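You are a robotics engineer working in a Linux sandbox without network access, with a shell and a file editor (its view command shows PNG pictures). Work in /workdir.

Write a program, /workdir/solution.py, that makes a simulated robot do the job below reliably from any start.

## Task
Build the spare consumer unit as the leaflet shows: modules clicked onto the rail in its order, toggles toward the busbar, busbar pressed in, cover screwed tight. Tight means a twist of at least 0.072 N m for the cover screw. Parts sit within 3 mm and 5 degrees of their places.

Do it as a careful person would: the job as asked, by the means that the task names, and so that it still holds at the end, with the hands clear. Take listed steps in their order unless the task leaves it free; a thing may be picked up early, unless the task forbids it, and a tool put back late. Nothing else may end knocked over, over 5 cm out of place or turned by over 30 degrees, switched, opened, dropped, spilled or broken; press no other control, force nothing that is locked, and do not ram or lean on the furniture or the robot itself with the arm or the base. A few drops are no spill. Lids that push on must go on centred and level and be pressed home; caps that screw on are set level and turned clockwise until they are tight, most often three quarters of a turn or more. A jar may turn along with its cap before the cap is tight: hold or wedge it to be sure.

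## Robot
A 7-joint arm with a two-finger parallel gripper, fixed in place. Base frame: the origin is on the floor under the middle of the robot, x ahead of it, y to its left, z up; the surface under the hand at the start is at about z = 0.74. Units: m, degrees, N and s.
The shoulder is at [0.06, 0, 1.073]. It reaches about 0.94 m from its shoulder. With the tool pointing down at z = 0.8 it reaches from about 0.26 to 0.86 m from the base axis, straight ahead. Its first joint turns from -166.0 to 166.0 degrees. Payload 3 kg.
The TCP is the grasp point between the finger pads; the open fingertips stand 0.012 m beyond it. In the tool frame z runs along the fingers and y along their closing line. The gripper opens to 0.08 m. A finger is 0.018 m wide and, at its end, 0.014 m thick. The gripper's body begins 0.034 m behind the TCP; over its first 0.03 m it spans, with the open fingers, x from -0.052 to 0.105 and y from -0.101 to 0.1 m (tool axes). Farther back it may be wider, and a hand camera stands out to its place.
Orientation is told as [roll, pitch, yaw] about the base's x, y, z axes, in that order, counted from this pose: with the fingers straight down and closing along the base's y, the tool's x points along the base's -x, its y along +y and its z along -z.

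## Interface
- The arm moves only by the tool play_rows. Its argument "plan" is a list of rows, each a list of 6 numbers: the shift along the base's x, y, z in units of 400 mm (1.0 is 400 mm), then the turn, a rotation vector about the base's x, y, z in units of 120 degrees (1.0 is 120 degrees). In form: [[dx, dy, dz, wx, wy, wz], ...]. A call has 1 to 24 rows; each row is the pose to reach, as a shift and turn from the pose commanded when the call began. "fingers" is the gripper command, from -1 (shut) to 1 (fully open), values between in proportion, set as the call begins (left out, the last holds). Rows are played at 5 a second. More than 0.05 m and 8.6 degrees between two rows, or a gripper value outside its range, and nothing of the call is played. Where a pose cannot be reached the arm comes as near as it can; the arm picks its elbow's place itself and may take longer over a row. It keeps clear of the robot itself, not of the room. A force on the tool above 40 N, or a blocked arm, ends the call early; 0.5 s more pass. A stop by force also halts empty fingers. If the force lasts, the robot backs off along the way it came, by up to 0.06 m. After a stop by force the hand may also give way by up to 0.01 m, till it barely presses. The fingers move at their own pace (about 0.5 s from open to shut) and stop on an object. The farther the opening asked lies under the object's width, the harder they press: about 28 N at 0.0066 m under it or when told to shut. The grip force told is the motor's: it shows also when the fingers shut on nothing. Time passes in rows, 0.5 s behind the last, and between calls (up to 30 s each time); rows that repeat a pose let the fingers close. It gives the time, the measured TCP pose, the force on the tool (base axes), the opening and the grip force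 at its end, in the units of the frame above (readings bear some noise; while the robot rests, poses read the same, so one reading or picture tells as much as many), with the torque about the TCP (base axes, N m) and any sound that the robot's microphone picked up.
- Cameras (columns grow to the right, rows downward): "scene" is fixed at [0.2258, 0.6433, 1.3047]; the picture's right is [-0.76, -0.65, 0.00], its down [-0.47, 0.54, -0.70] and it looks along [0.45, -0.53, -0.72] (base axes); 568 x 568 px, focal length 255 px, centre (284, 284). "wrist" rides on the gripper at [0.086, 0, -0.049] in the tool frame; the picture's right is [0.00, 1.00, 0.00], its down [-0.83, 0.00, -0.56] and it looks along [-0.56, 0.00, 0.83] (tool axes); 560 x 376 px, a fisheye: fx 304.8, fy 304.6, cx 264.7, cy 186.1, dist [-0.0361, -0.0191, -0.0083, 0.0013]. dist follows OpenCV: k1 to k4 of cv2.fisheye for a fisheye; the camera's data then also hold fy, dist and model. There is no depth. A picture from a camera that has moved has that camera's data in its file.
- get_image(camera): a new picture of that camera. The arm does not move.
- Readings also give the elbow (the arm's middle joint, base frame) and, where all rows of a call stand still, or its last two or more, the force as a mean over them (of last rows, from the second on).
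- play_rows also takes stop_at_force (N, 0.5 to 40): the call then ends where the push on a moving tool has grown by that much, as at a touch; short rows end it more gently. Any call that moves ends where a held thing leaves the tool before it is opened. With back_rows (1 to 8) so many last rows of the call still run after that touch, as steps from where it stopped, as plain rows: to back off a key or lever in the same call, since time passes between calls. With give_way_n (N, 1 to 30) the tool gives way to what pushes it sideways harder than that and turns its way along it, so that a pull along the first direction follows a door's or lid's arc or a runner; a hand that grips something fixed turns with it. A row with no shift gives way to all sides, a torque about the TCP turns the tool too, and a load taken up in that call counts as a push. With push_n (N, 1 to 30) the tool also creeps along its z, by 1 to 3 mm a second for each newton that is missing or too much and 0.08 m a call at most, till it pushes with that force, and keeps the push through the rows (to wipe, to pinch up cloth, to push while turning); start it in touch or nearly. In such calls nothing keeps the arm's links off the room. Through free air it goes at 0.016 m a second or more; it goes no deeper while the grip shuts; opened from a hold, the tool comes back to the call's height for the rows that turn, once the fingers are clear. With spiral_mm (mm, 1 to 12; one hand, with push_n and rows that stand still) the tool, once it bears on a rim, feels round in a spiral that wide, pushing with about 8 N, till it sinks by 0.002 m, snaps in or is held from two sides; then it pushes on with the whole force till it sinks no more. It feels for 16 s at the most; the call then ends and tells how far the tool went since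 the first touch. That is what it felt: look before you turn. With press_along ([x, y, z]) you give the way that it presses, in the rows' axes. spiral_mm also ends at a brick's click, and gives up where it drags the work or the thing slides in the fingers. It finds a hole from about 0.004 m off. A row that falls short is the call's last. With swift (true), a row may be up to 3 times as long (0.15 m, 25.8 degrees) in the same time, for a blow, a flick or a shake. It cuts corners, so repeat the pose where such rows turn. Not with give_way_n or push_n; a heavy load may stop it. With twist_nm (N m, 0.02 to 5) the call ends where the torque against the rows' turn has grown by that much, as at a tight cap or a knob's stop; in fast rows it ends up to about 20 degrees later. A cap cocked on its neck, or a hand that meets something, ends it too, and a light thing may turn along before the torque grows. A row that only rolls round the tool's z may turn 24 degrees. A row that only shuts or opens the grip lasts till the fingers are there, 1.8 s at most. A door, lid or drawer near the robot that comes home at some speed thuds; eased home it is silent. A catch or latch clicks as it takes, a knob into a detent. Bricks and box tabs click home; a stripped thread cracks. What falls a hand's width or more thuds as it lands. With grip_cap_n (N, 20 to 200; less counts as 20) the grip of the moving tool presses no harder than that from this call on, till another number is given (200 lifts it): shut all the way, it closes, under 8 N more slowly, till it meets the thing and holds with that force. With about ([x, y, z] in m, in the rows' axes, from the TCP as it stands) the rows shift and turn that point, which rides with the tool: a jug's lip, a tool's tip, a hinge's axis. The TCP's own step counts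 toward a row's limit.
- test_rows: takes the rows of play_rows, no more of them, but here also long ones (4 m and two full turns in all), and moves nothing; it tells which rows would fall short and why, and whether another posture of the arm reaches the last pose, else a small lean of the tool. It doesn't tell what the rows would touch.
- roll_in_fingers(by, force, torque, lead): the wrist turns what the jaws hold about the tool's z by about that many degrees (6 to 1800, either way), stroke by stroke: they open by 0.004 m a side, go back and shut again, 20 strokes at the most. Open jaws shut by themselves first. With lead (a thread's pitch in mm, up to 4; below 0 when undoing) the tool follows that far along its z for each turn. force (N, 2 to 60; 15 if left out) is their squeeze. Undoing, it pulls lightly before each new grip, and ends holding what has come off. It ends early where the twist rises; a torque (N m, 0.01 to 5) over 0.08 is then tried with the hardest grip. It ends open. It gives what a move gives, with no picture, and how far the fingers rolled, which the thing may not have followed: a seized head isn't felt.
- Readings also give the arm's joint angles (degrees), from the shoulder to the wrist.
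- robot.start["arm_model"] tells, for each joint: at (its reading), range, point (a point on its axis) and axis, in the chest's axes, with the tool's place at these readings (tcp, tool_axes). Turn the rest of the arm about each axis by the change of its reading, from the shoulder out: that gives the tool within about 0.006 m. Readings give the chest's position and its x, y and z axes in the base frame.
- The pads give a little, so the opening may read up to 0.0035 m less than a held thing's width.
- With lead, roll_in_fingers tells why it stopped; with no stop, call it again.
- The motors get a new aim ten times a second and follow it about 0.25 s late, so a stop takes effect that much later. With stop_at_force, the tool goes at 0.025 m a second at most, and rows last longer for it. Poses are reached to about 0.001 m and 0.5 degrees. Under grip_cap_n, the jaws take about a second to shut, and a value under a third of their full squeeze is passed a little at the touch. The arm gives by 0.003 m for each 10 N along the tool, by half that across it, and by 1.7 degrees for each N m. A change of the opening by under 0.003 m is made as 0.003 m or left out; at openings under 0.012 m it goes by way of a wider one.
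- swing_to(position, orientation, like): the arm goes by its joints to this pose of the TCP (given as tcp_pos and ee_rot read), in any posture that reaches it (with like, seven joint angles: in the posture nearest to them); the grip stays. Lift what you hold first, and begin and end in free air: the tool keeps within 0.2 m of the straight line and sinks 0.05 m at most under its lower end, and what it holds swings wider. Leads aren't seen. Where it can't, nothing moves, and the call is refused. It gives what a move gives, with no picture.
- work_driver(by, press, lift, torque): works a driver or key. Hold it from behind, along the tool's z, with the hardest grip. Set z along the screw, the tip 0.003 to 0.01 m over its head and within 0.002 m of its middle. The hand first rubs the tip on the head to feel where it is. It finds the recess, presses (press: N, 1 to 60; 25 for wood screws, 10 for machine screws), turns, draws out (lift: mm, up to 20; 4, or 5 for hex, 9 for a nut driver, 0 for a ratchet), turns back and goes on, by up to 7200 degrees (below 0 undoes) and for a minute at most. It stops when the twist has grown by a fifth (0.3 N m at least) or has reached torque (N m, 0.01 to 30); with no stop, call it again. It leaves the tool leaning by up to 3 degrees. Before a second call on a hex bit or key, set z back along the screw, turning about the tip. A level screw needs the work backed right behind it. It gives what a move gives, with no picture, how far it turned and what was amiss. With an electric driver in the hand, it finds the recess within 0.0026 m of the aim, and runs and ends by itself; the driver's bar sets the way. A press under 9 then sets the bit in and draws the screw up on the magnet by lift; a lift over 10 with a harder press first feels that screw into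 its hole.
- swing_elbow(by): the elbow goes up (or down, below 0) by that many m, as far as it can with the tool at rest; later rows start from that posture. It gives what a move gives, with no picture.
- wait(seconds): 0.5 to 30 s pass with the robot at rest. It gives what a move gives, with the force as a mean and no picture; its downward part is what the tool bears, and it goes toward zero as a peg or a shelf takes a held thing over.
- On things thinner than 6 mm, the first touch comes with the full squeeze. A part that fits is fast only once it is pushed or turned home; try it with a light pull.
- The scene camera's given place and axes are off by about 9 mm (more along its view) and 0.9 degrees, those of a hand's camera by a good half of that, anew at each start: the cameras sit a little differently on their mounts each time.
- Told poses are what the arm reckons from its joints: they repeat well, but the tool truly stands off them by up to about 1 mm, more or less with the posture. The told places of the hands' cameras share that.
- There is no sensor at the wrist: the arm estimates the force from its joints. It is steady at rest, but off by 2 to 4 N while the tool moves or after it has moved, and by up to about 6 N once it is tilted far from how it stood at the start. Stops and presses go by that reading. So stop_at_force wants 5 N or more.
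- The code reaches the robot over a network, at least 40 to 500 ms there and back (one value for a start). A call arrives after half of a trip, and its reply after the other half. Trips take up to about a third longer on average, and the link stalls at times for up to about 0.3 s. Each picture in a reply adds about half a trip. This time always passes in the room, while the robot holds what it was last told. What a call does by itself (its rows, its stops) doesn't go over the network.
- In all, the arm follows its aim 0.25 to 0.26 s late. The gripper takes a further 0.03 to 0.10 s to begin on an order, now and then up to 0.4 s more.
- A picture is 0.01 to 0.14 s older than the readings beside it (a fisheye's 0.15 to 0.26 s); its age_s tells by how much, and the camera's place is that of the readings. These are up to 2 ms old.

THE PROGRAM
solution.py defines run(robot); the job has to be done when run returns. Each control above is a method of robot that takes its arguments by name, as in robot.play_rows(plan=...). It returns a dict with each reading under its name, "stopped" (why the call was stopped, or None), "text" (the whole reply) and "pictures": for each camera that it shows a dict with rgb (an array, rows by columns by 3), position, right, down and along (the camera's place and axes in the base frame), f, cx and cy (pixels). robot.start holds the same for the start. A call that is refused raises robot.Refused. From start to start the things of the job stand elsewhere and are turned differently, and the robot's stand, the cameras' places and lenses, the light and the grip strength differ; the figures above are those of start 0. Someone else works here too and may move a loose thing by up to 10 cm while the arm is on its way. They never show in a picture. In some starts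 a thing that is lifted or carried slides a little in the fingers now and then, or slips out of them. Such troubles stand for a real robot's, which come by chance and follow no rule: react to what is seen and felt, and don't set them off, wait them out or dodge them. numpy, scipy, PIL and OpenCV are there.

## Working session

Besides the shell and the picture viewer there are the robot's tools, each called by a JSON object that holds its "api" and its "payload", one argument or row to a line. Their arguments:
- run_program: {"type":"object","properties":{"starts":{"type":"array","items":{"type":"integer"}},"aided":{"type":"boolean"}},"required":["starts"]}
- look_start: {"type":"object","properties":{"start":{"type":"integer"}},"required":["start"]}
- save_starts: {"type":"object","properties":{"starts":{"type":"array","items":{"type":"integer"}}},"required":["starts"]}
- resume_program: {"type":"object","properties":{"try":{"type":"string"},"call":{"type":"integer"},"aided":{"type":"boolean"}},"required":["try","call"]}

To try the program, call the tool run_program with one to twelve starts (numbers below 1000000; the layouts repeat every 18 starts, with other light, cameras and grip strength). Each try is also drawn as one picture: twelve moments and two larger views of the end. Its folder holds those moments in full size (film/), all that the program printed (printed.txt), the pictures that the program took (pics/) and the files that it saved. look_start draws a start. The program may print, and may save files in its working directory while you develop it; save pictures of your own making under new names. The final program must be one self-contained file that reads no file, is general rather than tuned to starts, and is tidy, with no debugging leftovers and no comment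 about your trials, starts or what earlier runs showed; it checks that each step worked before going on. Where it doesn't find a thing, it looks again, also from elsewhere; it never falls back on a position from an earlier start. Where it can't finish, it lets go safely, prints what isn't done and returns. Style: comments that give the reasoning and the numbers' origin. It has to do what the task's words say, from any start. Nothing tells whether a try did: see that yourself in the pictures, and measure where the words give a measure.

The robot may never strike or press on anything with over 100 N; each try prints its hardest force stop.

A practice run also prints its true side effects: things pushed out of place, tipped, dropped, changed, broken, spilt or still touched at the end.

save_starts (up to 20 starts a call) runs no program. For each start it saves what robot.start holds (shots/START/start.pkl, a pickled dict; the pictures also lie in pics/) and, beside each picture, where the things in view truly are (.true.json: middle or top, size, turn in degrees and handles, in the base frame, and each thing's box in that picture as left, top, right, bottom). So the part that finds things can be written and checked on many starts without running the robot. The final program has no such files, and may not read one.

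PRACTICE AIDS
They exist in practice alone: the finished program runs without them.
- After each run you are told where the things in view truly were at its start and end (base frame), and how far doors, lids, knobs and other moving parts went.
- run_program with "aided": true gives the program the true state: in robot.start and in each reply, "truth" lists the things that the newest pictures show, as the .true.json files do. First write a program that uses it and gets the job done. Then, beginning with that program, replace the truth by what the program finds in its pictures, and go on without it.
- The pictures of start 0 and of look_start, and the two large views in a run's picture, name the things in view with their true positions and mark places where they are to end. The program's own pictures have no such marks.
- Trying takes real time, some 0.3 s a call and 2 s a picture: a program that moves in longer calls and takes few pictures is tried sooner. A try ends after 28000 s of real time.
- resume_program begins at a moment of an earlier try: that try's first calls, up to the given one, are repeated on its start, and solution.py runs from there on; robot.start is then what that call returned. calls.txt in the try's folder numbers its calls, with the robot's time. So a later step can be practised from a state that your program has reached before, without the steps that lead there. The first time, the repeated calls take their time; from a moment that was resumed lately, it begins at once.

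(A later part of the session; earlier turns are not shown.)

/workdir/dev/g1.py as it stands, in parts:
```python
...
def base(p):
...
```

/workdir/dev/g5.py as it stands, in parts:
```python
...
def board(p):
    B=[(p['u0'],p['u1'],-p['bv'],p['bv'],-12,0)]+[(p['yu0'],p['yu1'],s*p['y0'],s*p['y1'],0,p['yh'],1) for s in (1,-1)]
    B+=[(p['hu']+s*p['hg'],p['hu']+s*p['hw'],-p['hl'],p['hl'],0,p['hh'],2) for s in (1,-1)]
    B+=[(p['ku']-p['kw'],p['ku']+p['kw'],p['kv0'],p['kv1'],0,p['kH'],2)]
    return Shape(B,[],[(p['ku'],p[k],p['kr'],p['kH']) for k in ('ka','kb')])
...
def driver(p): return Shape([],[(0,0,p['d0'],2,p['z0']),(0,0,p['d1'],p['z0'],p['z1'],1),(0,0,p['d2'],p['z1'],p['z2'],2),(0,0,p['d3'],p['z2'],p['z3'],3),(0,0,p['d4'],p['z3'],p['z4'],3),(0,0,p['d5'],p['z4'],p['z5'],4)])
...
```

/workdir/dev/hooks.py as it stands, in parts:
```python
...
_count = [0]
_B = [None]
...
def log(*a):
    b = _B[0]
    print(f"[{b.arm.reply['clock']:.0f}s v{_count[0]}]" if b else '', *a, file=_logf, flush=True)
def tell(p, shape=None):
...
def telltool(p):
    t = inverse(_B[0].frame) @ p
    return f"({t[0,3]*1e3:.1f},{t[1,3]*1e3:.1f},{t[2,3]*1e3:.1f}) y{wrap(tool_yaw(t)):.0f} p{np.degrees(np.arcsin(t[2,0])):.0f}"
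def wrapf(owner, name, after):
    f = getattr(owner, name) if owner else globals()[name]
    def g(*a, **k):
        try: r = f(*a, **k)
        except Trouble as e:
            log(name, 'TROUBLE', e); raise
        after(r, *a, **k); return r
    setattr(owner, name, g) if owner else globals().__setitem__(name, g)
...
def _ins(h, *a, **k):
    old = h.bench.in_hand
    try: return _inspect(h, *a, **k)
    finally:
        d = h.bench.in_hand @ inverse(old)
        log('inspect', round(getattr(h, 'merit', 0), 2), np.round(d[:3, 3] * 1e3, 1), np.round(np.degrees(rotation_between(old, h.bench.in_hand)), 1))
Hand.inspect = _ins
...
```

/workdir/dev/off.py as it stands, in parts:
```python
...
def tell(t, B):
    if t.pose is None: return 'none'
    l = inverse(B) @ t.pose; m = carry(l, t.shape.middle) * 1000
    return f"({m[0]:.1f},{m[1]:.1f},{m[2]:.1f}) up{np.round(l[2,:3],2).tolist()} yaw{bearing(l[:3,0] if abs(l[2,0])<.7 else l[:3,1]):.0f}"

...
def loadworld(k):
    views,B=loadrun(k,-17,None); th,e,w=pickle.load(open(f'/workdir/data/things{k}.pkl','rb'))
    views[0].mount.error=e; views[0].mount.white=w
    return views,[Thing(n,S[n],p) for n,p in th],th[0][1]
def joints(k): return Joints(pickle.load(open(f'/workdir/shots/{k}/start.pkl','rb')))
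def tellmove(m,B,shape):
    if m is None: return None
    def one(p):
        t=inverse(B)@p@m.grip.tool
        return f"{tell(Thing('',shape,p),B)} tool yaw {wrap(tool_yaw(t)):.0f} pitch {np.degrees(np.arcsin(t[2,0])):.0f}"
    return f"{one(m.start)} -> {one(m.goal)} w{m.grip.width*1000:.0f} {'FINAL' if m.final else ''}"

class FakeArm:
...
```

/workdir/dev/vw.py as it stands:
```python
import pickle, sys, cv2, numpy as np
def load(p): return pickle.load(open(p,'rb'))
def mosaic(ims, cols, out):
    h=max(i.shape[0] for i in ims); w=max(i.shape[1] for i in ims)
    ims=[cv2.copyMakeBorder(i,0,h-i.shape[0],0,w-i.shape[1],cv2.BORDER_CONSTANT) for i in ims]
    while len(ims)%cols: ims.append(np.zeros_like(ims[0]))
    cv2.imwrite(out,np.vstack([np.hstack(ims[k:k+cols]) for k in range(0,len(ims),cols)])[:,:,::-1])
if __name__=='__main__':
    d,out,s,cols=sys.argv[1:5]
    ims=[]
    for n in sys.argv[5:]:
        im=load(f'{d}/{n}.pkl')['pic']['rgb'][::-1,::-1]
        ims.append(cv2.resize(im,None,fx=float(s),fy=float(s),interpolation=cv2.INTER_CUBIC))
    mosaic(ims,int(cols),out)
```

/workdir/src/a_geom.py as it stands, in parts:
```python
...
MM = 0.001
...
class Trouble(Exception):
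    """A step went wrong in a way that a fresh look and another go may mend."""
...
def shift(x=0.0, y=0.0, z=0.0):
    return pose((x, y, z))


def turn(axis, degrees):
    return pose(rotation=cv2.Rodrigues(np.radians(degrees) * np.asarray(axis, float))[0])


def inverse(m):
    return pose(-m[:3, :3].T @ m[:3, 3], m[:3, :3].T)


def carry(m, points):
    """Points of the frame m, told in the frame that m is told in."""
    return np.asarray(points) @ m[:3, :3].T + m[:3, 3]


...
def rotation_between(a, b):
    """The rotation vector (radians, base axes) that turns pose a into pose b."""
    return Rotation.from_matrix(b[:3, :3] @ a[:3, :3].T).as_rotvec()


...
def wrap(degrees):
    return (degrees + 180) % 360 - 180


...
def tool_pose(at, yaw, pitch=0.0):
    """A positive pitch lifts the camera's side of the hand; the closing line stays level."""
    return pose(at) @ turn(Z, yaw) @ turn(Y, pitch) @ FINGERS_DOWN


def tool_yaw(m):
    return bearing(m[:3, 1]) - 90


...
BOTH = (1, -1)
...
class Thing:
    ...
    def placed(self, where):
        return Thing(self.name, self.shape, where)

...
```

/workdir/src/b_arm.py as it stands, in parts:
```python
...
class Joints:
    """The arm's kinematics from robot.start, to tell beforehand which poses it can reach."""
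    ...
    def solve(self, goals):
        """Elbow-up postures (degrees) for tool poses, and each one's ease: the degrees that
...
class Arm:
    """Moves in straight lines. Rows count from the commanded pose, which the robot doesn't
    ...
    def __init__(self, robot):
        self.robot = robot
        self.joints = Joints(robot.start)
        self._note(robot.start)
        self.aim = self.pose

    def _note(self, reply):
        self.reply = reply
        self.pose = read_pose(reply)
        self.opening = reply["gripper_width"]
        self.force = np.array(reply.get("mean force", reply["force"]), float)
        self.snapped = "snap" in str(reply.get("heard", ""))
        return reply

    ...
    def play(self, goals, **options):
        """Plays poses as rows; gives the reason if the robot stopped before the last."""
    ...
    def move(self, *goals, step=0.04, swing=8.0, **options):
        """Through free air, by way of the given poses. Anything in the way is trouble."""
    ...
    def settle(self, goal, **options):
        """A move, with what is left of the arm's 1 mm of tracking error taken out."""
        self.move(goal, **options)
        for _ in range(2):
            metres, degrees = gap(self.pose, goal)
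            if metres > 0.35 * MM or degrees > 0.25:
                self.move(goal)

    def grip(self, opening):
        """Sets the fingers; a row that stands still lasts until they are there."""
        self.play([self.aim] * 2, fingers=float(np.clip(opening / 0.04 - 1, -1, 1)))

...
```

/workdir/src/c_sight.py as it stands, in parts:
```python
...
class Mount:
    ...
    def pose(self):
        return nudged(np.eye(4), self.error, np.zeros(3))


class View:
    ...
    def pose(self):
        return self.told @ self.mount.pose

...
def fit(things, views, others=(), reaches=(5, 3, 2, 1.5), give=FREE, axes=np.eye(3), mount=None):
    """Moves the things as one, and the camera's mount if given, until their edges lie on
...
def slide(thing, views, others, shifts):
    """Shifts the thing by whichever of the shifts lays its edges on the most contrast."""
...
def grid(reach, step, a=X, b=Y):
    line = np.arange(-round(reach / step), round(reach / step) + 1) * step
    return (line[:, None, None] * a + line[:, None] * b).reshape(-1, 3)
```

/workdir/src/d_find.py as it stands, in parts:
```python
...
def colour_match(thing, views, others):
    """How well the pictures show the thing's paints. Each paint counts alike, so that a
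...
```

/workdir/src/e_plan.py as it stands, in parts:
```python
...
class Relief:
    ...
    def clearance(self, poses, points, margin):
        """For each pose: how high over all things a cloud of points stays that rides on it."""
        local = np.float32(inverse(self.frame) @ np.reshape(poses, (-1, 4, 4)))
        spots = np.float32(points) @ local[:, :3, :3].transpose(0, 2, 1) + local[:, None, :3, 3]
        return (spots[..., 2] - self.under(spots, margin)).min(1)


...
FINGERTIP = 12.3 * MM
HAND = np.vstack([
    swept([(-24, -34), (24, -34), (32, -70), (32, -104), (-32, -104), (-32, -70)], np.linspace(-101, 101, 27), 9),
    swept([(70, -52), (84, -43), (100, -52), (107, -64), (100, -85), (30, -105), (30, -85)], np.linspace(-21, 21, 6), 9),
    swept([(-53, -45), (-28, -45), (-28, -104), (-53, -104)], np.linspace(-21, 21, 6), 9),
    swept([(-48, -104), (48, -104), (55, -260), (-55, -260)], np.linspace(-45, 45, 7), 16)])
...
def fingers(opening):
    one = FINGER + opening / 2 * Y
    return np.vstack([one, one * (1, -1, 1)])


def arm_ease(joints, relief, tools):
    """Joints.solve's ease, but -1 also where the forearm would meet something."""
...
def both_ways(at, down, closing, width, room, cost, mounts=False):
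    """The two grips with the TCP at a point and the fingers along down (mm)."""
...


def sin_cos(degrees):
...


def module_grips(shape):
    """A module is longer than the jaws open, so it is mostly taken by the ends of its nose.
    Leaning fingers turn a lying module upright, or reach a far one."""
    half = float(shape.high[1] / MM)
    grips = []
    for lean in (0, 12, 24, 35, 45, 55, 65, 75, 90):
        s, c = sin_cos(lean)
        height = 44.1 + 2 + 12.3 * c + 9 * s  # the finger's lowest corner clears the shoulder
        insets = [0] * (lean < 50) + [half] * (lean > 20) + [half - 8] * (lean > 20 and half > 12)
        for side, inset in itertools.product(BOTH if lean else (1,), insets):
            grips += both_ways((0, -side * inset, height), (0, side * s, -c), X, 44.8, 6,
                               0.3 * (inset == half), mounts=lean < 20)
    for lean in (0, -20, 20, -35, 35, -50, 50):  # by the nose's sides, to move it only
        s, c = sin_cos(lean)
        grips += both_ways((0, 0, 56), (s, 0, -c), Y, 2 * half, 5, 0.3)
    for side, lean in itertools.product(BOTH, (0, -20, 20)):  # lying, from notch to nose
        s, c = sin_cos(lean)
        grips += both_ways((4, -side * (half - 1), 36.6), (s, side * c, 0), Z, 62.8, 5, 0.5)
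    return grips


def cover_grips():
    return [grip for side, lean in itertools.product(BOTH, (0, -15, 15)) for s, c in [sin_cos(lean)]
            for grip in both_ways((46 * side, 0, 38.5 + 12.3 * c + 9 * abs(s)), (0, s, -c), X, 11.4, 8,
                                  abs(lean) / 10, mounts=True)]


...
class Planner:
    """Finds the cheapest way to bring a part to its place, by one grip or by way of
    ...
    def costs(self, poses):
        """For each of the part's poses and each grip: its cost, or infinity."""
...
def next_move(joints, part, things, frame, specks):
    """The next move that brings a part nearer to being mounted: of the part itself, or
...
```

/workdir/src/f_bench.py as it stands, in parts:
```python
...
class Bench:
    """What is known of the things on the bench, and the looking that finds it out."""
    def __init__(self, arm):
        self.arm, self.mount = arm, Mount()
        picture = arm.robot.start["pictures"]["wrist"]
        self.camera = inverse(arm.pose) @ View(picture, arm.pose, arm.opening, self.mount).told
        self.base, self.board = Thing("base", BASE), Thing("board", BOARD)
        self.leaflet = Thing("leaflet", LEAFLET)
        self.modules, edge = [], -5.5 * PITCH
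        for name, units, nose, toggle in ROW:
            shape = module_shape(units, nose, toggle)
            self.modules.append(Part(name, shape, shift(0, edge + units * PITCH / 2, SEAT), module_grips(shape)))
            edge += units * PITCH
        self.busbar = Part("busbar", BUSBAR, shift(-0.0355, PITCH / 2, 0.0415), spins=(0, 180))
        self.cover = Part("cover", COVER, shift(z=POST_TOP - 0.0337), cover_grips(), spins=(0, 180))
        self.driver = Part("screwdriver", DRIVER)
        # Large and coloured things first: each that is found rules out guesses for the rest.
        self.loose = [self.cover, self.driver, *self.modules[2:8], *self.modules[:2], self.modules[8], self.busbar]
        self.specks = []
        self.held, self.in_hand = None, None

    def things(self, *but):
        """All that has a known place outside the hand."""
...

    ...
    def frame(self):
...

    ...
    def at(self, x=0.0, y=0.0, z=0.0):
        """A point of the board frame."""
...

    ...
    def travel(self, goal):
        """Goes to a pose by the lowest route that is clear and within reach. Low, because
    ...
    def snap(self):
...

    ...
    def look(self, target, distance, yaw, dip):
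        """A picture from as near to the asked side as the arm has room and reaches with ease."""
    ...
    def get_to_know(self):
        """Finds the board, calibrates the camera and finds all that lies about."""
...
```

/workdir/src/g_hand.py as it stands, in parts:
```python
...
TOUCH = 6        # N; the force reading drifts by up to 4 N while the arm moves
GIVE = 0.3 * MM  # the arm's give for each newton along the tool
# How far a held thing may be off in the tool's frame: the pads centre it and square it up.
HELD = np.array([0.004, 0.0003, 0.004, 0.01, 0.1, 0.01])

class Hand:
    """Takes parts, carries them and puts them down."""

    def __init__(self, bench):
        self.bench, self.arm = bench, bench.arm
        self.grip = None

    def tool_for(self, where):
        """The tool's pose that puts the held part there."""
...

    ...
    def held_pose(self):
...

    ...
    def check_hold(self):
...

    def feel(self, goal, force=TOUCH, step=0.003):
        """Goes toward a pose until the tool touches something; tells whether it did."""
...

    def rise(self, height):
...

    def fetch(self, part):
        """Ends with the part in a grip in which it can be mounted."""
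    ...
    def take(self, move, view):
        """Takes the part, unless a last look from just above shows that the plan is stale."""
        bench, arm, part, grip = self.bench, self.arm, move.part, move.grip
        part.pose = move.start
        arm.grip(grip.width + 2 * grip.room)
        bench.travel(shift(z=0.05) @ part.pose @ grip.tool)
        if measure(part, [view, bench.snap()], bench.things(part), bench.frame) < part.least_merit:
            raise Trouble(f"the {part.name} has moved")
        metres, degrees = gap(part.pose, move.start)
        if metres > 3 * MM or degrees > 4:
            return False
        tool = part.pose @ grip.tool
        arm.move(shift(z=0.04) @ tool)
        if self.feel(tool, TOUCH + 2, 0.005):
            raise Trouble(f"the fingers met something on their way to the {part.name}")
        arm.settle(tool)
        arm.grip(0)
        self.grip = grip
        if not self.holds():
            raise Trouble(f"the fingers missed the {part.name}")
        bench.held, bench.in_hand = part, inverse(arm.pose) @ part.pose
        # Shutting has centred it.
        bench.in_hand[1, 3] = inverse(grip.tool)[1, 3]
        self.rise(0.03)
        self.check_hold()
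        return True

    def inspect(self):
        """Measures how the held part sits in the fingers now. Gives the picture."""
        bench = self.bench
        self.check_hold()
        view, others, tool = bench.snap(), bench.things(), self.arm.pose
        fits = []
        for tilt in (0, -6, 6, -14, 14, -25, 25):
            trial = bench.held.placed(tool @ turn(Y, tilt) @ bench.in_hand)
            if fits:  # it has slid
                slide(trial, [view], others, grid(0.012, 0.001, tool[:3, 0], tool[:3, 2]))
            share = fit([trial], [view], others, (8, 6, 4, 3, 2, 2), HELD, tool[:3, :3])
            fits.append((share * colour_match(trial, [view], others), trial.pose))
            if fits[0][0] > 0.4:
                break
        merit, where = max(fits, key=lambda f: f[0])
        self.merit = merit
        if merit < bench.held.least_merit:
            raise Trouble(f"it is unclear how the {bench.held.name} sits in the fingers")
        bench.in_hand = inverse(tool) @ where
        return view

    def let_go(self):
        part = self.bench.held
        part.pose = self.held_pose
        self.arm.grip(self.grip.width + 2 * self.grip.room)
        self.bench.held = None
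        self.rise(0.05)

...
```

View /workdir/pics/a.png

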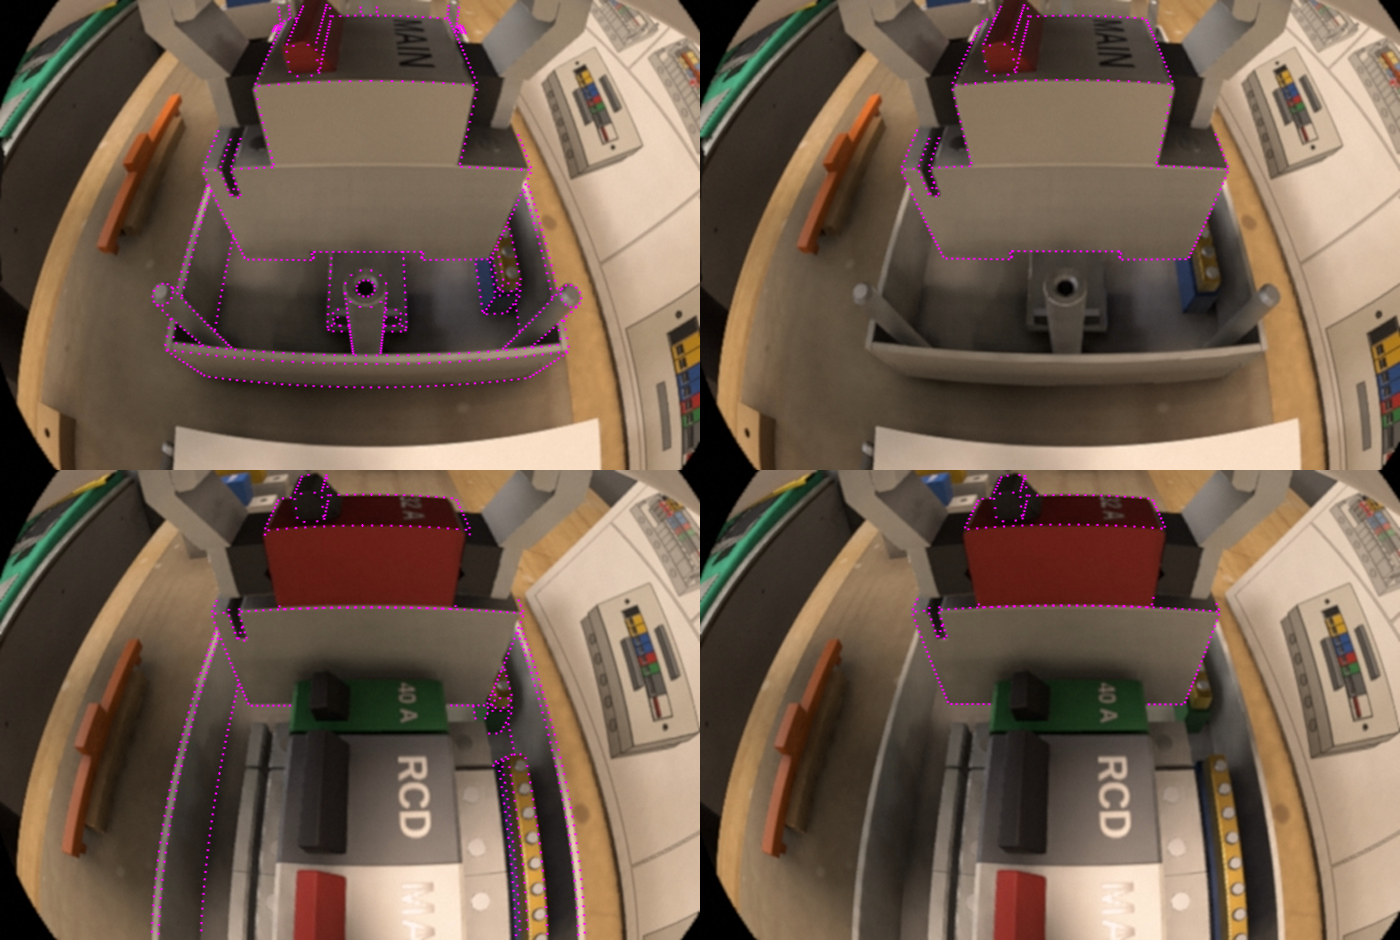

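```bash
cd /workdir; python3 - <<'E'
s=open('src/e_plan.py').read()
s=s.replace('''            grips += both_ways((0, -side * inset, height), (0, side * s, -c), X, 44.8, 6,
                               0.3 * (inset == half), mounts=lean < 20)''','''            # The fingers are wider than a module, so they keep 2 mm away from its neighbour.
            grips += both_ways((0, -side * inset + 2 * (lean < 20), height), (0, side * s, -c), X, 44.8, 6,
                               0.3 * (inset == half), mounts=lean < 20)''')
s=s.replace('''def cover_grips():''','''def busbar_grips():
    """By the ends of its tab. The fingers' end faces just clear the bar, and when they lean,
    the ground that it lies on; a lean of about 45 degrees brings it from lying to upright."""
    grips = []
    for lean, side in itertools.product((0, 15, 35, 40, 45, 50, 65, 78, 90), BOTH):
        s, c = sin_cos(lean)
        x = min(3.5 - 9 * c, 0) if lean > 20 else 0
        z = 17.3 + (9 * s if x - 9 * c > -4.2 else (x + 4.2) * s / c)
        if lean == 90:
            x = 3.5
        grips += both_ways((side * (x - 12.3 * s), 0, z + 12.3 * c), (side * s, 0, -c), Y, 27.8, 6, 0, mounts=lean < 55)
    return grips


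def cover_grips():''')
s=s.replace('''        if lean == 90:
            x = 3.5
''','').replace("x = min(3.5 - 9 * c, 0) if lean > 20 else 0","x = 3.5 - 9 * c if lean > 20 else 0")
open('src/e_plan.py','w').write(s)

s=open('src/f_bench.py').read()
s=s.replace("0.0415), spins=(0, 180))","0.0418), busbar_grips(), spins=(0, 180))")
open('src/f_bench.py','w').write(s)

s=open('src/b_arm.py').read()
s=s.replace('''        self.joints = Joints(robot.start)
''','''        self.joints = Joints(robot.start)
        self.heard = collections.Counter()
''')
s=s.replace('''        self.snapped = "snap" in str(reply.get("heard", ""))
''','''        self.heard.update(sound for sound in ("snap", "pop") if sound in str(reply.get("heard", "")))
''')
open('src/b_arm.py','w').write(s)

s=open('src/g_hand.py').read()
a=s.index("    def inspect(self):"); b=s.index("    def let_go(self):")
s=s[:a]+'''    def sighting(self, guess):
        """The held part's pose in the tool's frame as a new picture shows it, or None."""
        bench = self.bench
        view, others, tool = bench.snap(), bench.things(), self.arm.pose
        fits = []
        for tilt in (0, 0, -6, 6, -14, 14, -25, 25):
            trial = bench.held.placed(tool @ turn(Y, tilt) @ guess)
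            if fits:  # it isn't where it was
                slide(trial, [view], others, grid(0.012, 0.001, tool[:3, 0], tool[:3, 2]))
            share = fit([trial], [view], others, (8, 6, 4, 3, 2, 2), HELD, tool[:3, :3])
            fits.append((share * colour_match(trial, [view], others), inverse(tool) @ trial.pose))
            if fits[0][0] > 0.4:
                break
        merit, seen = max(fits, key=lambda f: f[0])
        self.merit = merit
        return seen if merit > bench.held.least_merit else None

    def inspect(self):
        """Looks whether the part has slid in the fingers. From so near, a fit is off by up to
        2 mm along the line of sight, but by the same each time: only its change counts."""
        bench = self.bench
        self.check_hold()
        seen = self.sighting(self.seen)
        if seen is None:
            raise Trouble(f"it is unclear how the {bench.held.name} sits in the fingers")
        corners = np.array(list(itertools.product(*zip(bench.held.shape.low, bench.held.shape.high))))
        self.slid = np.linalg.norm(carry(seen, corners) - carry(self.seen, corners), axis=1).mean()
        if self.slid > MM:
            bench.in_hand, self.seen = seen @ inverse(self.seen) @ bench.in_hand, seen

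    def press(self, most):
        """Presses straight down from a touch until something snaps, then eases off. The arm
        springs sideways under load, so the aim gives way to the side force that this makes."""
        arm = self.arm
        snaps, zero = arm.heard["snap"], arm.force
        for depth in [4, 2.5] + [1.5] * 10:
            aside = np.clip((arm.force - zero)[:2], -5, 5) * 0.2 * MM
            arm.play([shift(*aside, -depth * MM) @ arm.aim] * 2)
            if arm.heard["snap"] > snaps or arm.force[2] > most:
                break
        arm.play([arm.pose] * 2)
        return arm.heard["snap"] > snaps

    def poke(self, point, yaw, most):
        """Presses on a point from above with the shut fingers; tells whether that made a snap."""
        tool = tool_pose(point + FINGERTIP * Z, yaw)
        self.arm.grip(0)
        self.bench.travel(shift(z=0.02) @ tool)
        if not self.feel(shift(z=-0.004) @ tool, step=0.002):
            raise Trouble("the fingers found nothing to press on")
        snapped = self.press(most)
        self.rise(0.02)
        return snapped

'''+s[b:]
s=s.replace('''        bench.in_hand[1, 3] = inverse(grip.tool)[1, 3]
        self.rise(0.03)
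''','''        bench.in_hand = squared_up(bench.in_hand, inverse(grip.tool))
        self.seen = self.sighting(bench.in_hand)
        if self.seen is None:
            self.let_go()
            raise Trouble(f"the {part.name} isn't in the fingers as planned")
        self.rise(0.03)
''').replace("        # Shutting has centred it.\n","")
s=s.replace('''class Hand:''','''def squared_up(in_hand, planned):
    """A part's pose in the tool's frame once the pads have centred it and turned its faces
    parallel to them, which leaves only its shifts along them and its turn between them."""
    error = in_hand @ inverse(planned)
    return shift(error[0, 3], 0, error[2, 3]) @ turn(Y, np.degrees(rotation_between(planned, in_hand)[1])) @ planned


class Hand:''')
s=s.replace("        self.grip = None\n","        self.grip, self.seen = None, None\n")
s=s.replace("GIVE = 0.3 * MM  # the arm's give for each newton along the tool\n","")
open('src/g_hand.py','w').write(s)
s=open('dev/hooks.py').read()
s=s.replace("log('inspect', round(getattr(h, 'merit', 0), 2),","log('inspect', round(getattr(h, 'merit', 0), 2), 'slid', round(getattr(h,'slid',0)*1e3,1),")
s+='''wrapf(Hand, 'sighting', lambda r, h, g: r is not None and log('  sighting', round(h.merit, 2), np.round((r @ inverse(h.bench.in_hand))[:3, 3] * 1e3, 1), np.round(np.degrees(rotation_between(h.bench.in_hand, r)), 1)))
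wrapf(Hand, 'press', lambda r, h, *a: log('  press', r, tell(h.held_pose) if h.bench.held else telltool(h.arm.pose), 'F', h.arm.force))
def resume(robot, run, n):
    """state of an earlier try at its picture n"""
    start = robot.start
    robot.start = {**pickle.load(open(f"/workdir/shots/{int(run.split('start')[1]) % 18}/start.pkl", 'rb'))}
    arm = Arm(robot); b = Bench(arm); robot.start = start; arm._note(start); arm.aim = arm.pose
    d = pickle.load(open(f'/workdir/runs/{run}/v{n:03d}.pkl', 'rb'))
    b.mount.error = d['mount']; b.mount.white = d['white']; b.base.pose = b.board.pose = d['base']; b.leaflet.pose = d['leaflet']
    for t, (nm, p, m) in zip(b.loose, d['things']): t.pose, t.mounted = p, m
    b.specks = d['specks']; _B[0] = b
    return arm, b, Hand(b)
'''
s=s.replace('''print(f"[{b.arm.reply['clock']:.0f}s v{_count[0]}]"''','''print(f"[{b.arm.reply['clock']:.0f}s v{_count[0]}]"''')
open('dev/hooks.py','w').write(s)
E
cat > src/h_job.py <<'E'


# ---------------------------------------------------------------------------- the job

class Job:
    """The leaflet's steps."""

    def __init__(self, hand):
        self.hand, self.bench, self.arm = hand, hand.bench, hand.arm
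        self.snapped_at = [np.zeros(3)]

    def place(self, part, x=0.0, y=0.0, z=0.0):
        """A part's place, shifted by so many mm. A clicked module is drawn to its true place,
        which shows by how much the arm's reckoning is off there."""
        off = np.median(self.snapped_at, 0) * (1, 1, 0)
        return self.bench.frame @ pose(off + np.array([x, y, z]) * MM) @ part.place

    def height_over_place(self):
        return (self.hand.held_pose[2, 3] - self.place(self.bench.held)[2, 3]) / MM

    def mount_module(self, module):
        hand, bench, arm = self.hand, self.bench, self.arm

        def tool(*offset):
            return hand.tool_for(self.place(module, *offset))

        hand.fetch(module)
        pops = arm.heard["pop"]
        bench.travel(tool(0, 3, 80))
        hand.inspect()
        # Brushing a neighbour pops it off the rail. So the module comes down 3 mm beside it,
        # closes up just above the rail's end stops, and tries from the far side inward.
        arm.move(tool(0, 3, 78))
        if hand.feel(tool(0, 3, 14), step=0.005):
            raise Trouble(f"the {module.name} met something on its way to the rail")
        first = 0.4 if module is bench.modules[-1] else 1.0
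        for x, y in ((0, 0), (0, -0.6), (-1, 0), (1, 0), (0, -1.2), (0, 0.8), (-1, -0.8), (1, -0.8), (-2, 0), (2, 0)):
            arm.settle(tool(x, first + y, 13))
            hand.feel(tool(x, first + y, -3), step=0.002)
            if self.height_over_place() < 3.5 and hand.press(30):
                break
        else:
            raise Trouble(f"the {module.name} doesn't click onto the rail")
        self.snapped_at.append((inverse(bench.frame) @ hand.held_pose)[:3, 3] - module.place[:3, 3])
        hand.let_go()
        module.pose, module.mounted = bench.frame @ module.place, True
        if arm.heard["pop"] > pops:
            self.press_modules()

    def press_modules(self):
        """Presses on each mounted module, for one of them has been heard to pop off."""
        for module in reversed(self.bench.modules):
            if module.mounted:
                # Clear of the toggle; the shut fingers are 18 mm wide along the rail.
                self.hand.poke(carry(self.place(module), (0.009, 0, 0.068)), self.bench.heading + 90, 28)

    def mount_busbar(self):
        hand, bench, arm, busbar = self.hand, self.bench, self.arm, self.bench.busbar

        def tool(*offset):
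            return hand.tool_for(self.place(busbar, *offset))

        hand.fetch(busbar)
        bench.travel(tool(0, 0, 42))
        hand.inspect()
        arm.move(tool(0, 0, 14))
        # The prongs have 0.7 mm to spare in the modules' slot, and are 8.8 mm long.
        for x in (0, -0.8, 0.8, -1.6, 1.6, -2.4, 2.4, -3.2, 3.2):
            arm.settle(tool(x, 0, 12))
            hand.feel(tool(x, 0, -2), step=0.002)
            if self.height_over_place() < 6:
                break
        else:
            raise Trouble("the busbar's prongs don't find their slot")
        snaps = arm.heard["snap"]
        hand.let_go()
        busbar.pose = self.place(busbar)
        hand.poke(carry(busbar.pose, (0, 0, 0.0258)), bench.heading, 35)
        if arm.heard["snap"] == snaps:
            raise Trouble("the busbar doesn't snap in")
        busbar.mounted = True

    def mount_cover(self):
        hand, bench, arm, cover = self.hand, self.bench, self.arm, self.bench.cover

        def tool(*offset):
            return hand.tool_for(self.place(cover, *offset))

        hand.fetch(cover)
        bench.travel(tool(0, 0, 58))
        hand.inspect()
        arm.move(tool(0, 0, 56))
        hand.feel(tool(0, 0, 10), step=0.004)
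        bench.snap()
        for x, y in sorted(itertools.product((0, -0.7, 0.7, -1.4, 1.4), repeat=2), key=lambda o: np.hypot(*o)):
            arm.settle(tool(x, y, 9))
            hand.feel(tool(x, y, -4), step=0.002)
            if self.height_over_place() < 3:
                break
        else:
            raise Trouble("the cover doesn't go on")
        hand.press(20)
        hand.let_go()
        cover.mounted = True
E
cat > dev/t5.py <<'E'


def run(robot):
    arm = Arm(robot); b = Bench(arm); hand = Hand(b); job = Job(hand)
    try:
        b.get_to_know()
        log('mount', (b.mount.error*1000).round(1), 'base', b.frame[:3,3].round(4), round(b.heading,2), 'leaflet', tell(b.leaflet.pose), 'specks', [np.round(carry(inverse(b.frame), s)*1e3).tolist() for s in b.specks])
        for m in b.modules:
            job.mount_module(m)
            log('MOUNTED', m.name)
        b.look(b.at(z=.05), .25, b.heading, 70)
        job.mount_busbar(); log('MOUNTED busbar')
        b.look(b.at(z=.05), .25, b.heading, 70)
        job.mount_cover(); log('MOUNTED cover')
        b.look(b.at(z=.05), .25, b.heading, 70)
    except Trouble as e:
        print('TROUBLE', e)
    print(sum(m.mounted for m in b.loose), 'mounted', 'cpu', round(time.process_time()), 'clock', arm.reply['clock'])
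    import resource; print('MB', resource.getrusage(resource.RUSAGE_SELF).ru_maxrss // 1000)
E
cat > dev/p2.py <<'E'
from off import *
for k in map(int,sys.argv[1:]):
    views,known,B=loadworld(k); b=Bench(FakeArm(k)); b.base.pose=b.board.pose=B
    P={t.name:t.pose for t in known}; b.leaflet.pose=P['leaflet']; b.cover.pose=P['cover']; b.driver.pose=P['driver']; b.busbar.pose=P['busbar']
    for m in b.modules: m.pose=B@m.place; m.mounted=True
    for p in (b.busbar,b.cover):
        for it in range(4):
            try: m=next_move(b.arm.joints,p,b.things(),B,[])
            except Trouble as e: print(k,e,tell(p,B),np.round(p.middle,3)); break
            if p is b.busbar or m.cost>1: print(k,m.part.name,tellmove(m,B,p.shape),round(m.cost,1))
            m.part.pose=m.goal
            if m.final: break
        p.pose=B@p.place; p.mounted=True
E
export OMP_NUM_THREADS=1; (./o p2.py 0 1 2 3 4 5 6 7 8 > /tmp/a.txt &  ./o p2.py 9 10 11 12 13 15 16 17 > /tmp/b.txt; wait); cat /tmp/a.txt /tmp/b.txt | cut -c1-220;  ./build.sh dev/hooks.py dev/t5.py
```

```text
0 there is no way to take the busbar (-148.9,-67.0,4.2) up[-1.0, -0.0, -0.0] yaw-6 [0.449 0.183 0.757]
0 there is no way to take the cover (10.0,-287.9,25.7) up[0.0, -0.0, 1.0] yaw0 [ 0.608 -0.038  0.778]
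1 busbar (-147.5,-94.4,4.2) up[-1.0, 0.0, -0.0] yaw-28 tool yaw -118 pitch 12 -> (-140.0,240.0,4.2) up[-1.0, 0.0, 0.0] yaw-60 tool yaw -150 pitch 12 w28  9.4
1 busbar (-140.0,240.0,4.2) up[-1.0, 0.0, 0.0] yaw-60 tool yaw 30 pitch -40 -> (-35.5,9.0,54.7) up[-0.0, -0.0, 1.0] yaw-0 tool yaw -180 pitch 50 w28 FINAL 4.6
1 there is no way to take the cover (10.0,-288.3,25.7) up[-0.0, 0.0, 1.0] yaw-180 [0.563 0.367 0.778]
2 busbar (-200.3,275.6,1.9) up[-0.2, 0.01, 0.98] yaw-0 tool yaw 180 pitch 23 -> (-35.5,9.0,54.7) up[0.0, 0.0, 1.0] yaw0 tool yaw -180 pitch 35 w28 FINAL 0.7
2 there is no way to take the cover (10.2,-287.9,25.7) up[-0.0, 0.0, 1.0] yaw0 [0.562 0.297 0.778]
3 there is no way to take the busbar (-162.8,90.0,4.2) up[-1.0, -0.0, 0.0] yaw66 [0.435 0.29  0.757]
3 there is no way to take the cover (76.2,-336.7,25.7) up[0.0, 0.0, 1.0] yaw-103 [ 0.675 -0.137  0.779]
4 there is no way to take the busbar (-171.1,84.7,4.2) up[-1.0, 0.0, 0.0] yaw-24 [0.171 0.432 0.756]
4 there is no way to take the cover (10.0,-288.2,25.7) up[-0.0, -0.0, 1.0] yaw0 [0.563 0.296 0.778]
5 cover (10.0,-288.0,12.9) up[-0.0, 0.0, 1.0] yaw-180 tool yaw -90 pitch -0 -> (-80.0,270.0,12.9) up[0.0, -0.0, 1.0] yaw0 tool yaw 90 pitch 0 w11  50.0
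5 busbar (-174.1,-70.4,4.2) up[-1.0, 0.0, -0.0] yaw121 tool yaw 31 pitch 0 -> (40.0,-300.0,4.2) up[-1.0, -0.0, 0.0] yaw60 tool yaw -30 pitch -0 w28  7.2
5 busbar (40.0,-300.0,4.2) up[-1.0, -0.0, 0.0] yaw60 tool yaw 150 pitch -40 -> (-35.5,9.0,54.7) up[0.0, -0.0, 1.0] yaw0 tool yaw -180 pitch 50 w28 FINAL 2.6
5 there is no way to take the cover (-80.0,270.0,25.7) up[0.0, -0.0, 1.0] yaw0 [0.518 0.47  0.779]
6 there is no way to take the busbar (-116.4,86.0,4.2) up[-1.0, 0.0, 0.0] yaw111 [ 0.543 -0.138  0.756]
6 there is no way to take the cover (63.4,-332.1,25.7) up[-0.0, 0.0, 1.0] yaw81 [ 0.375 -0.561  0.778]
7 busbar (-170.0,-126.7,4.2) up[-1.0, 0.0, -0.0] yaw-20 tool yaw 70 pitch -0 -> (-150.0,-120.0,4.2) up[-1.0, 0.0, 0.0] yaw-60 tool yaw 30 pitch -0 w28  6.1
7 busbar (-150.0,-120.0,4.2) up[-1.0, 0.0, 0.0] yaw-60 tool yaw 30 pitch -40 -> (-35.5,9.0,54.7) up[0.0, 0.0, 1.0] yaw0 tool yaw 180 pitch 50 w28 FINAL 3.0
7 there is no way to take the cover (10.1,-288.0,25.7) up[0.0, -0.0, 1.0] yaw0 [0.563 0.368 0.778]
8 busbar (-207.9,47.4,1.5) up[-0.94, 0.1, 0.34] yaw73 tool yaw -17 pitch -8 -> (-140.0,240.0,4.2) up[-1.0, -0.0, 0.0] yaw-60 tool yaw -150 pitch 12 w28  8.1
8 busbar (-140.0,240.0,4.2) up[-1.0, -0.0, 0.0] yaw-60 tool yaw 30 pitch -40 -> (-35.5,9.0,54.7) up[-0.0, -0.0, 1.0] yaw0 tool yaw -180 pitch 50 w28 FINAL 4.6
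8 there is no way to take the cover (10.2,-287.9,25.7) up[-0.0, -0.0, 1.0] yaw-0 [0.563 0.368 0.779]
9 busbar (-189.6,-21.1,5.5) up[-0.99, -0.0, 0.13] yaw-85 tool yaw -175 pitch -7 -> (-140.0,300.0,4.2) up[-1.0, -0.0, 0.0] yaw-60 tool yaw -150 pitch 0 w28  8.3
9 busbar (-140.0,300.0,4.2) up[-1.0, -0.0, 0.0] yaw-60 tool yaw 30 pitch -40 -> (-35.5,9.0,54.7) up[0.0, 0.0, 1.0] yaw0 tool yaw 180 pitch 50 w28 FINAL 4.7
9 there is no way to take the cover (10.1,-288.2,25.7) up[0.0, 0.0, 1.0] yaw0 [0.634 0.367 0.779]
10 cover (10.1,-288.0,12.9) up[0.0, -0.0, 1.0] yaw0 tool yaw 90 pitch 0 -> (-20.0,270.0,12.9) up[-0.0, 0.0, 1.0] yaw-0 tool yaw 90 pitch -0 w11  50.0
10 busbar (-159.3,106.5,4.2) up[-1.0, 0.0, -0.0] yaw-62 tool yaw 28 pitch -0 -> (30.0,-300.0,4.2) up[-1.0, 0.0, 0.0] yaw60 tool yaw 150 pitch -0 w28  6.5
10 busbar (30.0,-300.0,4.2) up[-1.0, 0.0, 0.0] yaw60 tool yaw 150 pitch -40 -> (-35.5,9.0,54.7) up[-0.0, 0.0, 1.0] yaw-0 tool yaw -180 pitch 50 w28 FINAL 2.6
10 there is no way to take the cover (-20.0,270.0,25.7) up[-0.0, 0.0, 1.0] yaw-0 [0.578 0.47  0.778]
11 cover (9.9,-288.2,12.9) up[0.0, -0.0, 1.0] yaw0 tool yaw 90 pitch 0 -> (-80.0,270.0,12.9) up[-0.0, -0.0, 1.0] yaw0 tool yaw 90 pitch 0 w11  50.0
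11 busbar (-207.8,-103.6,2.1) up[-0.97, 0.13, -0.2] yaw-59 tool yaw 31 pitch -12 -> (10.0,-360.0,4.2) up[-1.0, -0.0, 0.0] yaw0 tool yaw 90 pitch 0 w28  9.1
11 busbar (10.0,-360.0,4.2) up[-1.0, -0.0, 0.0] yaw0 tool yaw 90 pitch -40 -> (-35.5,9.0,54.7) up[-0.0, -0.0, 1.0] yaw0 tool yaw -180 pitch 50 w28 FINAL 3.5
11 there is no way to take the cover (-80.0,270.0,25.7) up[-0.0, -0.0, 1.0] yaw0 [0.14  0.663 0.778]
12 cover (10.1,-287.9,12.9) up[-0.0, -0.0, 1.0] yaw0 tool yaw 90 pitch 0 -> (-80.0,270.0,12.9) up[0.0, 0.0, 1.0] yaw-0 tool yaw 90 pitch -0 w11  50.0
12 busbar (-187.7,39.1,4.2) up[-1.0, -0.0, 0.0] yaw-111 tool yaw 159 pitch -0 -> (40.0,-300.0,4.2) up[-1.0, 0.0, 0.0] yaw60 tool yaw -30 pitch -0 w28  6.4
12 busbar (40.0,-300.0,4.2) up[-1.0, 0.0, 0.0] yaw60 tool yaw 150 pitch -40 -> (-35.5,9.0,54.7) up[0.0, 0.0, 1.0] yaw-0 tool yaw -180 pitch 50 w28 FINAL 2.6
12 there is no way to take the cover (-80.0,270.0,25.7) up[0.0, 0.0, 1.0] yaw-0 [0.568 0.521 0.778]
13 busbar (-150.2,0.1,15.9) up[0.01, 0.0, 1.0] yaw-180 tool yaw -180 pitch -0 -> (-35.5,9.0,54.7) up[0.0, 0.0, 1.0] yaw0 tool yaw 0 pitch -0 w28 FINAL 1.0
13 there is no way to take the cover (10.1,-288.0,25.7) up[0.0, -0.0, 1.0] yaw0 [0.634 0.366 0.779]
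15 cover (10.0,-288.0,12.9) up[-0.0, -0.0, 1.0] yaw180 tool yaw -90 pitch 0 -> (-80.0,280.0,12.9) up[-0.0, 0.0, 1.0] yaw-0 tool yaw 90 pitch -0 w11  50.0
15 busbar (-198.7,153.1,3.8) up[-1.0, 0.0, 0.03] yaw113 tool yaw 23 pitch -2 -> (10.0,-360.0,4.2) up[-1.0, -0.0, 0.0] yaw-0 tool yaw -90 pitch 0 w28  7.6
15 busbar (10.0,-360.0,4.2) up[-1.0, -0.0, 0.0] yaw-0 tool yaw 90 pitch -40 -> (-35.5,9.0,54.7) up[-0.0, 0.0, 1.0] yaw-0 tool yaw -180 pitch 50 w28 FINAL 3.5
15 there is no way to take the cover (-80.0,280.0,25.7) up[-0.0, 0.0, 1.0] yaw-0 [0.134 0.67  0.779]
16 there is no way to take the busbar (-186.1,37.4,4.2) up[-1.0, 0.0, -0.0] yaw61 [0.158 0.424 0.756]
16 there is no way to take the cover (27.0,-283.8,25.7) up[-0.0, 0.0, 1.0] yaw-2 [0.536 0.347 0.778]
17 busbar (-187.4,104.0,4.2) up[-1.0, -0.0, -0.0] yaw99 tool yaw 9 pitch 0 -> (-140.0,240.0,4.2) up[-1.0, 0.0, 0.0] yaw-90 tool yaw -180 pitch -0 w28  5.2
17 busbar (-140.0,240.0,4.2) up[-1.0, 0.0, 0.0] yaw-90 tool yaw -180 pitch 55 -> (-35.5,9.0,54.7) up[-0.0, -0.0, 1.0] yaw-0 tool yaw 0 pitch -35 w28 FINAL 1.9
17 there is no way to take the cover (10.0,-288.0,25.7) up[0.0, -0.0, 1.0] yaw0 [0.775 0.297 0.778]
```

```bash
cd /workdir; sed -i 's/(46 \* side, 0, 38.5 + 12.3/(46 * side, 0, 40.2 + 12.3/' src/e_plan.py; cat > dev/p3.py <<'E'
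from off import *
for k in map(int,sys.argv[1:]):
    views,known,B=loadworld(k); b=Bench(FakeArm(k)); b.base.pose=b.board.pose=B
    P={t.name:t.pose for t in known}; b.leaflet.pose=P['leaflet']; b.cover.pose=P['cover']; b.driver.pose=P['driver']; b.busbar.pose=P['busbar']
    for m in b.modules: m.pose=B@m.place; m.mounted=True
    p=b.busbar; pl=Planner(b.arm.joints,p,b.things(p),B); G=B@p.place
    print(k,B[:3,3].round(3),round(b.heading))
    for g,c in zip(p.grips,pl.costs([G])[0]):
        t=G@g.tool; l=inverse(B)@t; pit=np.degrees(np.arcsin(l[2,0]))
        if 30<abs(pit)<55 and l[0,2]>0:
            q,e=b.arm.joints.solve([t])
            print(f'yaw {wrap(tool_yaw(l)):.0f} pitch {pit:.0f} cost {c:.1f}', q[0].round(), e.round(), arm_ease(b.arm.joints,pl.relief,[t]).round(), (pl.relief.clearance([t],HAND,5)*1e3).round(1), (pl.relief.clearance([t],fingers(.04),1)*1e3).round(1))
E
./o p3.py 3 4
```

```text
3 [0.598 0.2   0.753] 0
yaw 0 pitch -35 cost inf [  20.   23.   -1.  130. -119.   12.  119.] [-1.] [-1.] [24.7] [7.]
yaw -180 pitch 35 cost 0.5 [  21.   23.   -2.  129. -120.   12.  -43.] [44.] [44.] [24.7] [7.]
yaw 0 pitch -40 cost inf [  21.   23.   -0.  130. -128.   17.  119.] [-1.] [-1.] [27.2] [5.3]
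yaw -180 pitch 40 cost 0.6 [  23.   23.   -2.  130. -129.   17.  -32.] [35.] [35.] [27.2] [5.3]
yaw 0 pitch -45 cost inf [  23.   22.   -0.  132. -135.   23.  119.] [-1.] [-1.] [23.4] [5.6]
yaw -180 pitch 45 cost 0.8 [  25.   22.   -2.  132. -136.   23.  -25.] [28.] [28.] [25.2] [5.6]
yaw 0 pitch -50 cost inf [  25.   22.   -0.  134. -139.   29.  119.] [-1.] [-1.] [14.3] [6.2]
yaw -180 pitch 50 cost 1.0 [  27.   22.   -2.  134. -140.   29.  -20.] [24.] [24.] [29.3] [6.2]
4 [0.352 0.493 0.752] 45
yaw 0 pitch -35 cost inf [  57.   24.   -0.  128. -130.    9.  119.] [-1.] [-1.] [24.7] [7.]
yaw 180 pitch 35 cost 0.5 [  60.   24.   -3.  128. -132.    8.  -37.] [32.] [32.] [24.7] [7.]
yaw 0 pitch -40 cost inf [  60.   23.   -0.  129. -140.   14.  119.] [-1.] [-1.] [27.2] [5.3]
yaw 180 pitch 40 cost 0.6 [  62.   23.   -3.  129. -142.   14.  -25.] [22.] [22.] [27.2] [5.3]
yaw 0 pitch -45 cost inf [  62.   22.   -0.  132. -146.   21.  119.] [-1.] [-1.] [23.4] [5.6]
yaw 180 pitch 45 cost 1.2 [  64.   22.   -3.  132. -147.   20.  -18.] [17.] [17.] [25.2] [5.6]
yaw 0 pitch -50 cost inf [  63.   22.   -1.  134. -150.   27.  119.] [-1.] [-1.] [14.3] [6.2]
yaw 180 pitch 50 cost 1.8 [  65.   22.   -3.  134. -151.   27.  -14.] [13.] [13.] [29.3] [6.2]/workdir/dev/p3.py:9: RuntimeWarning: invalid value encountered in arcsin
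  t=G@g.tool; l=inverse(B)@t; pit=np.degrees(np.arcsin(l[2,0]))
```

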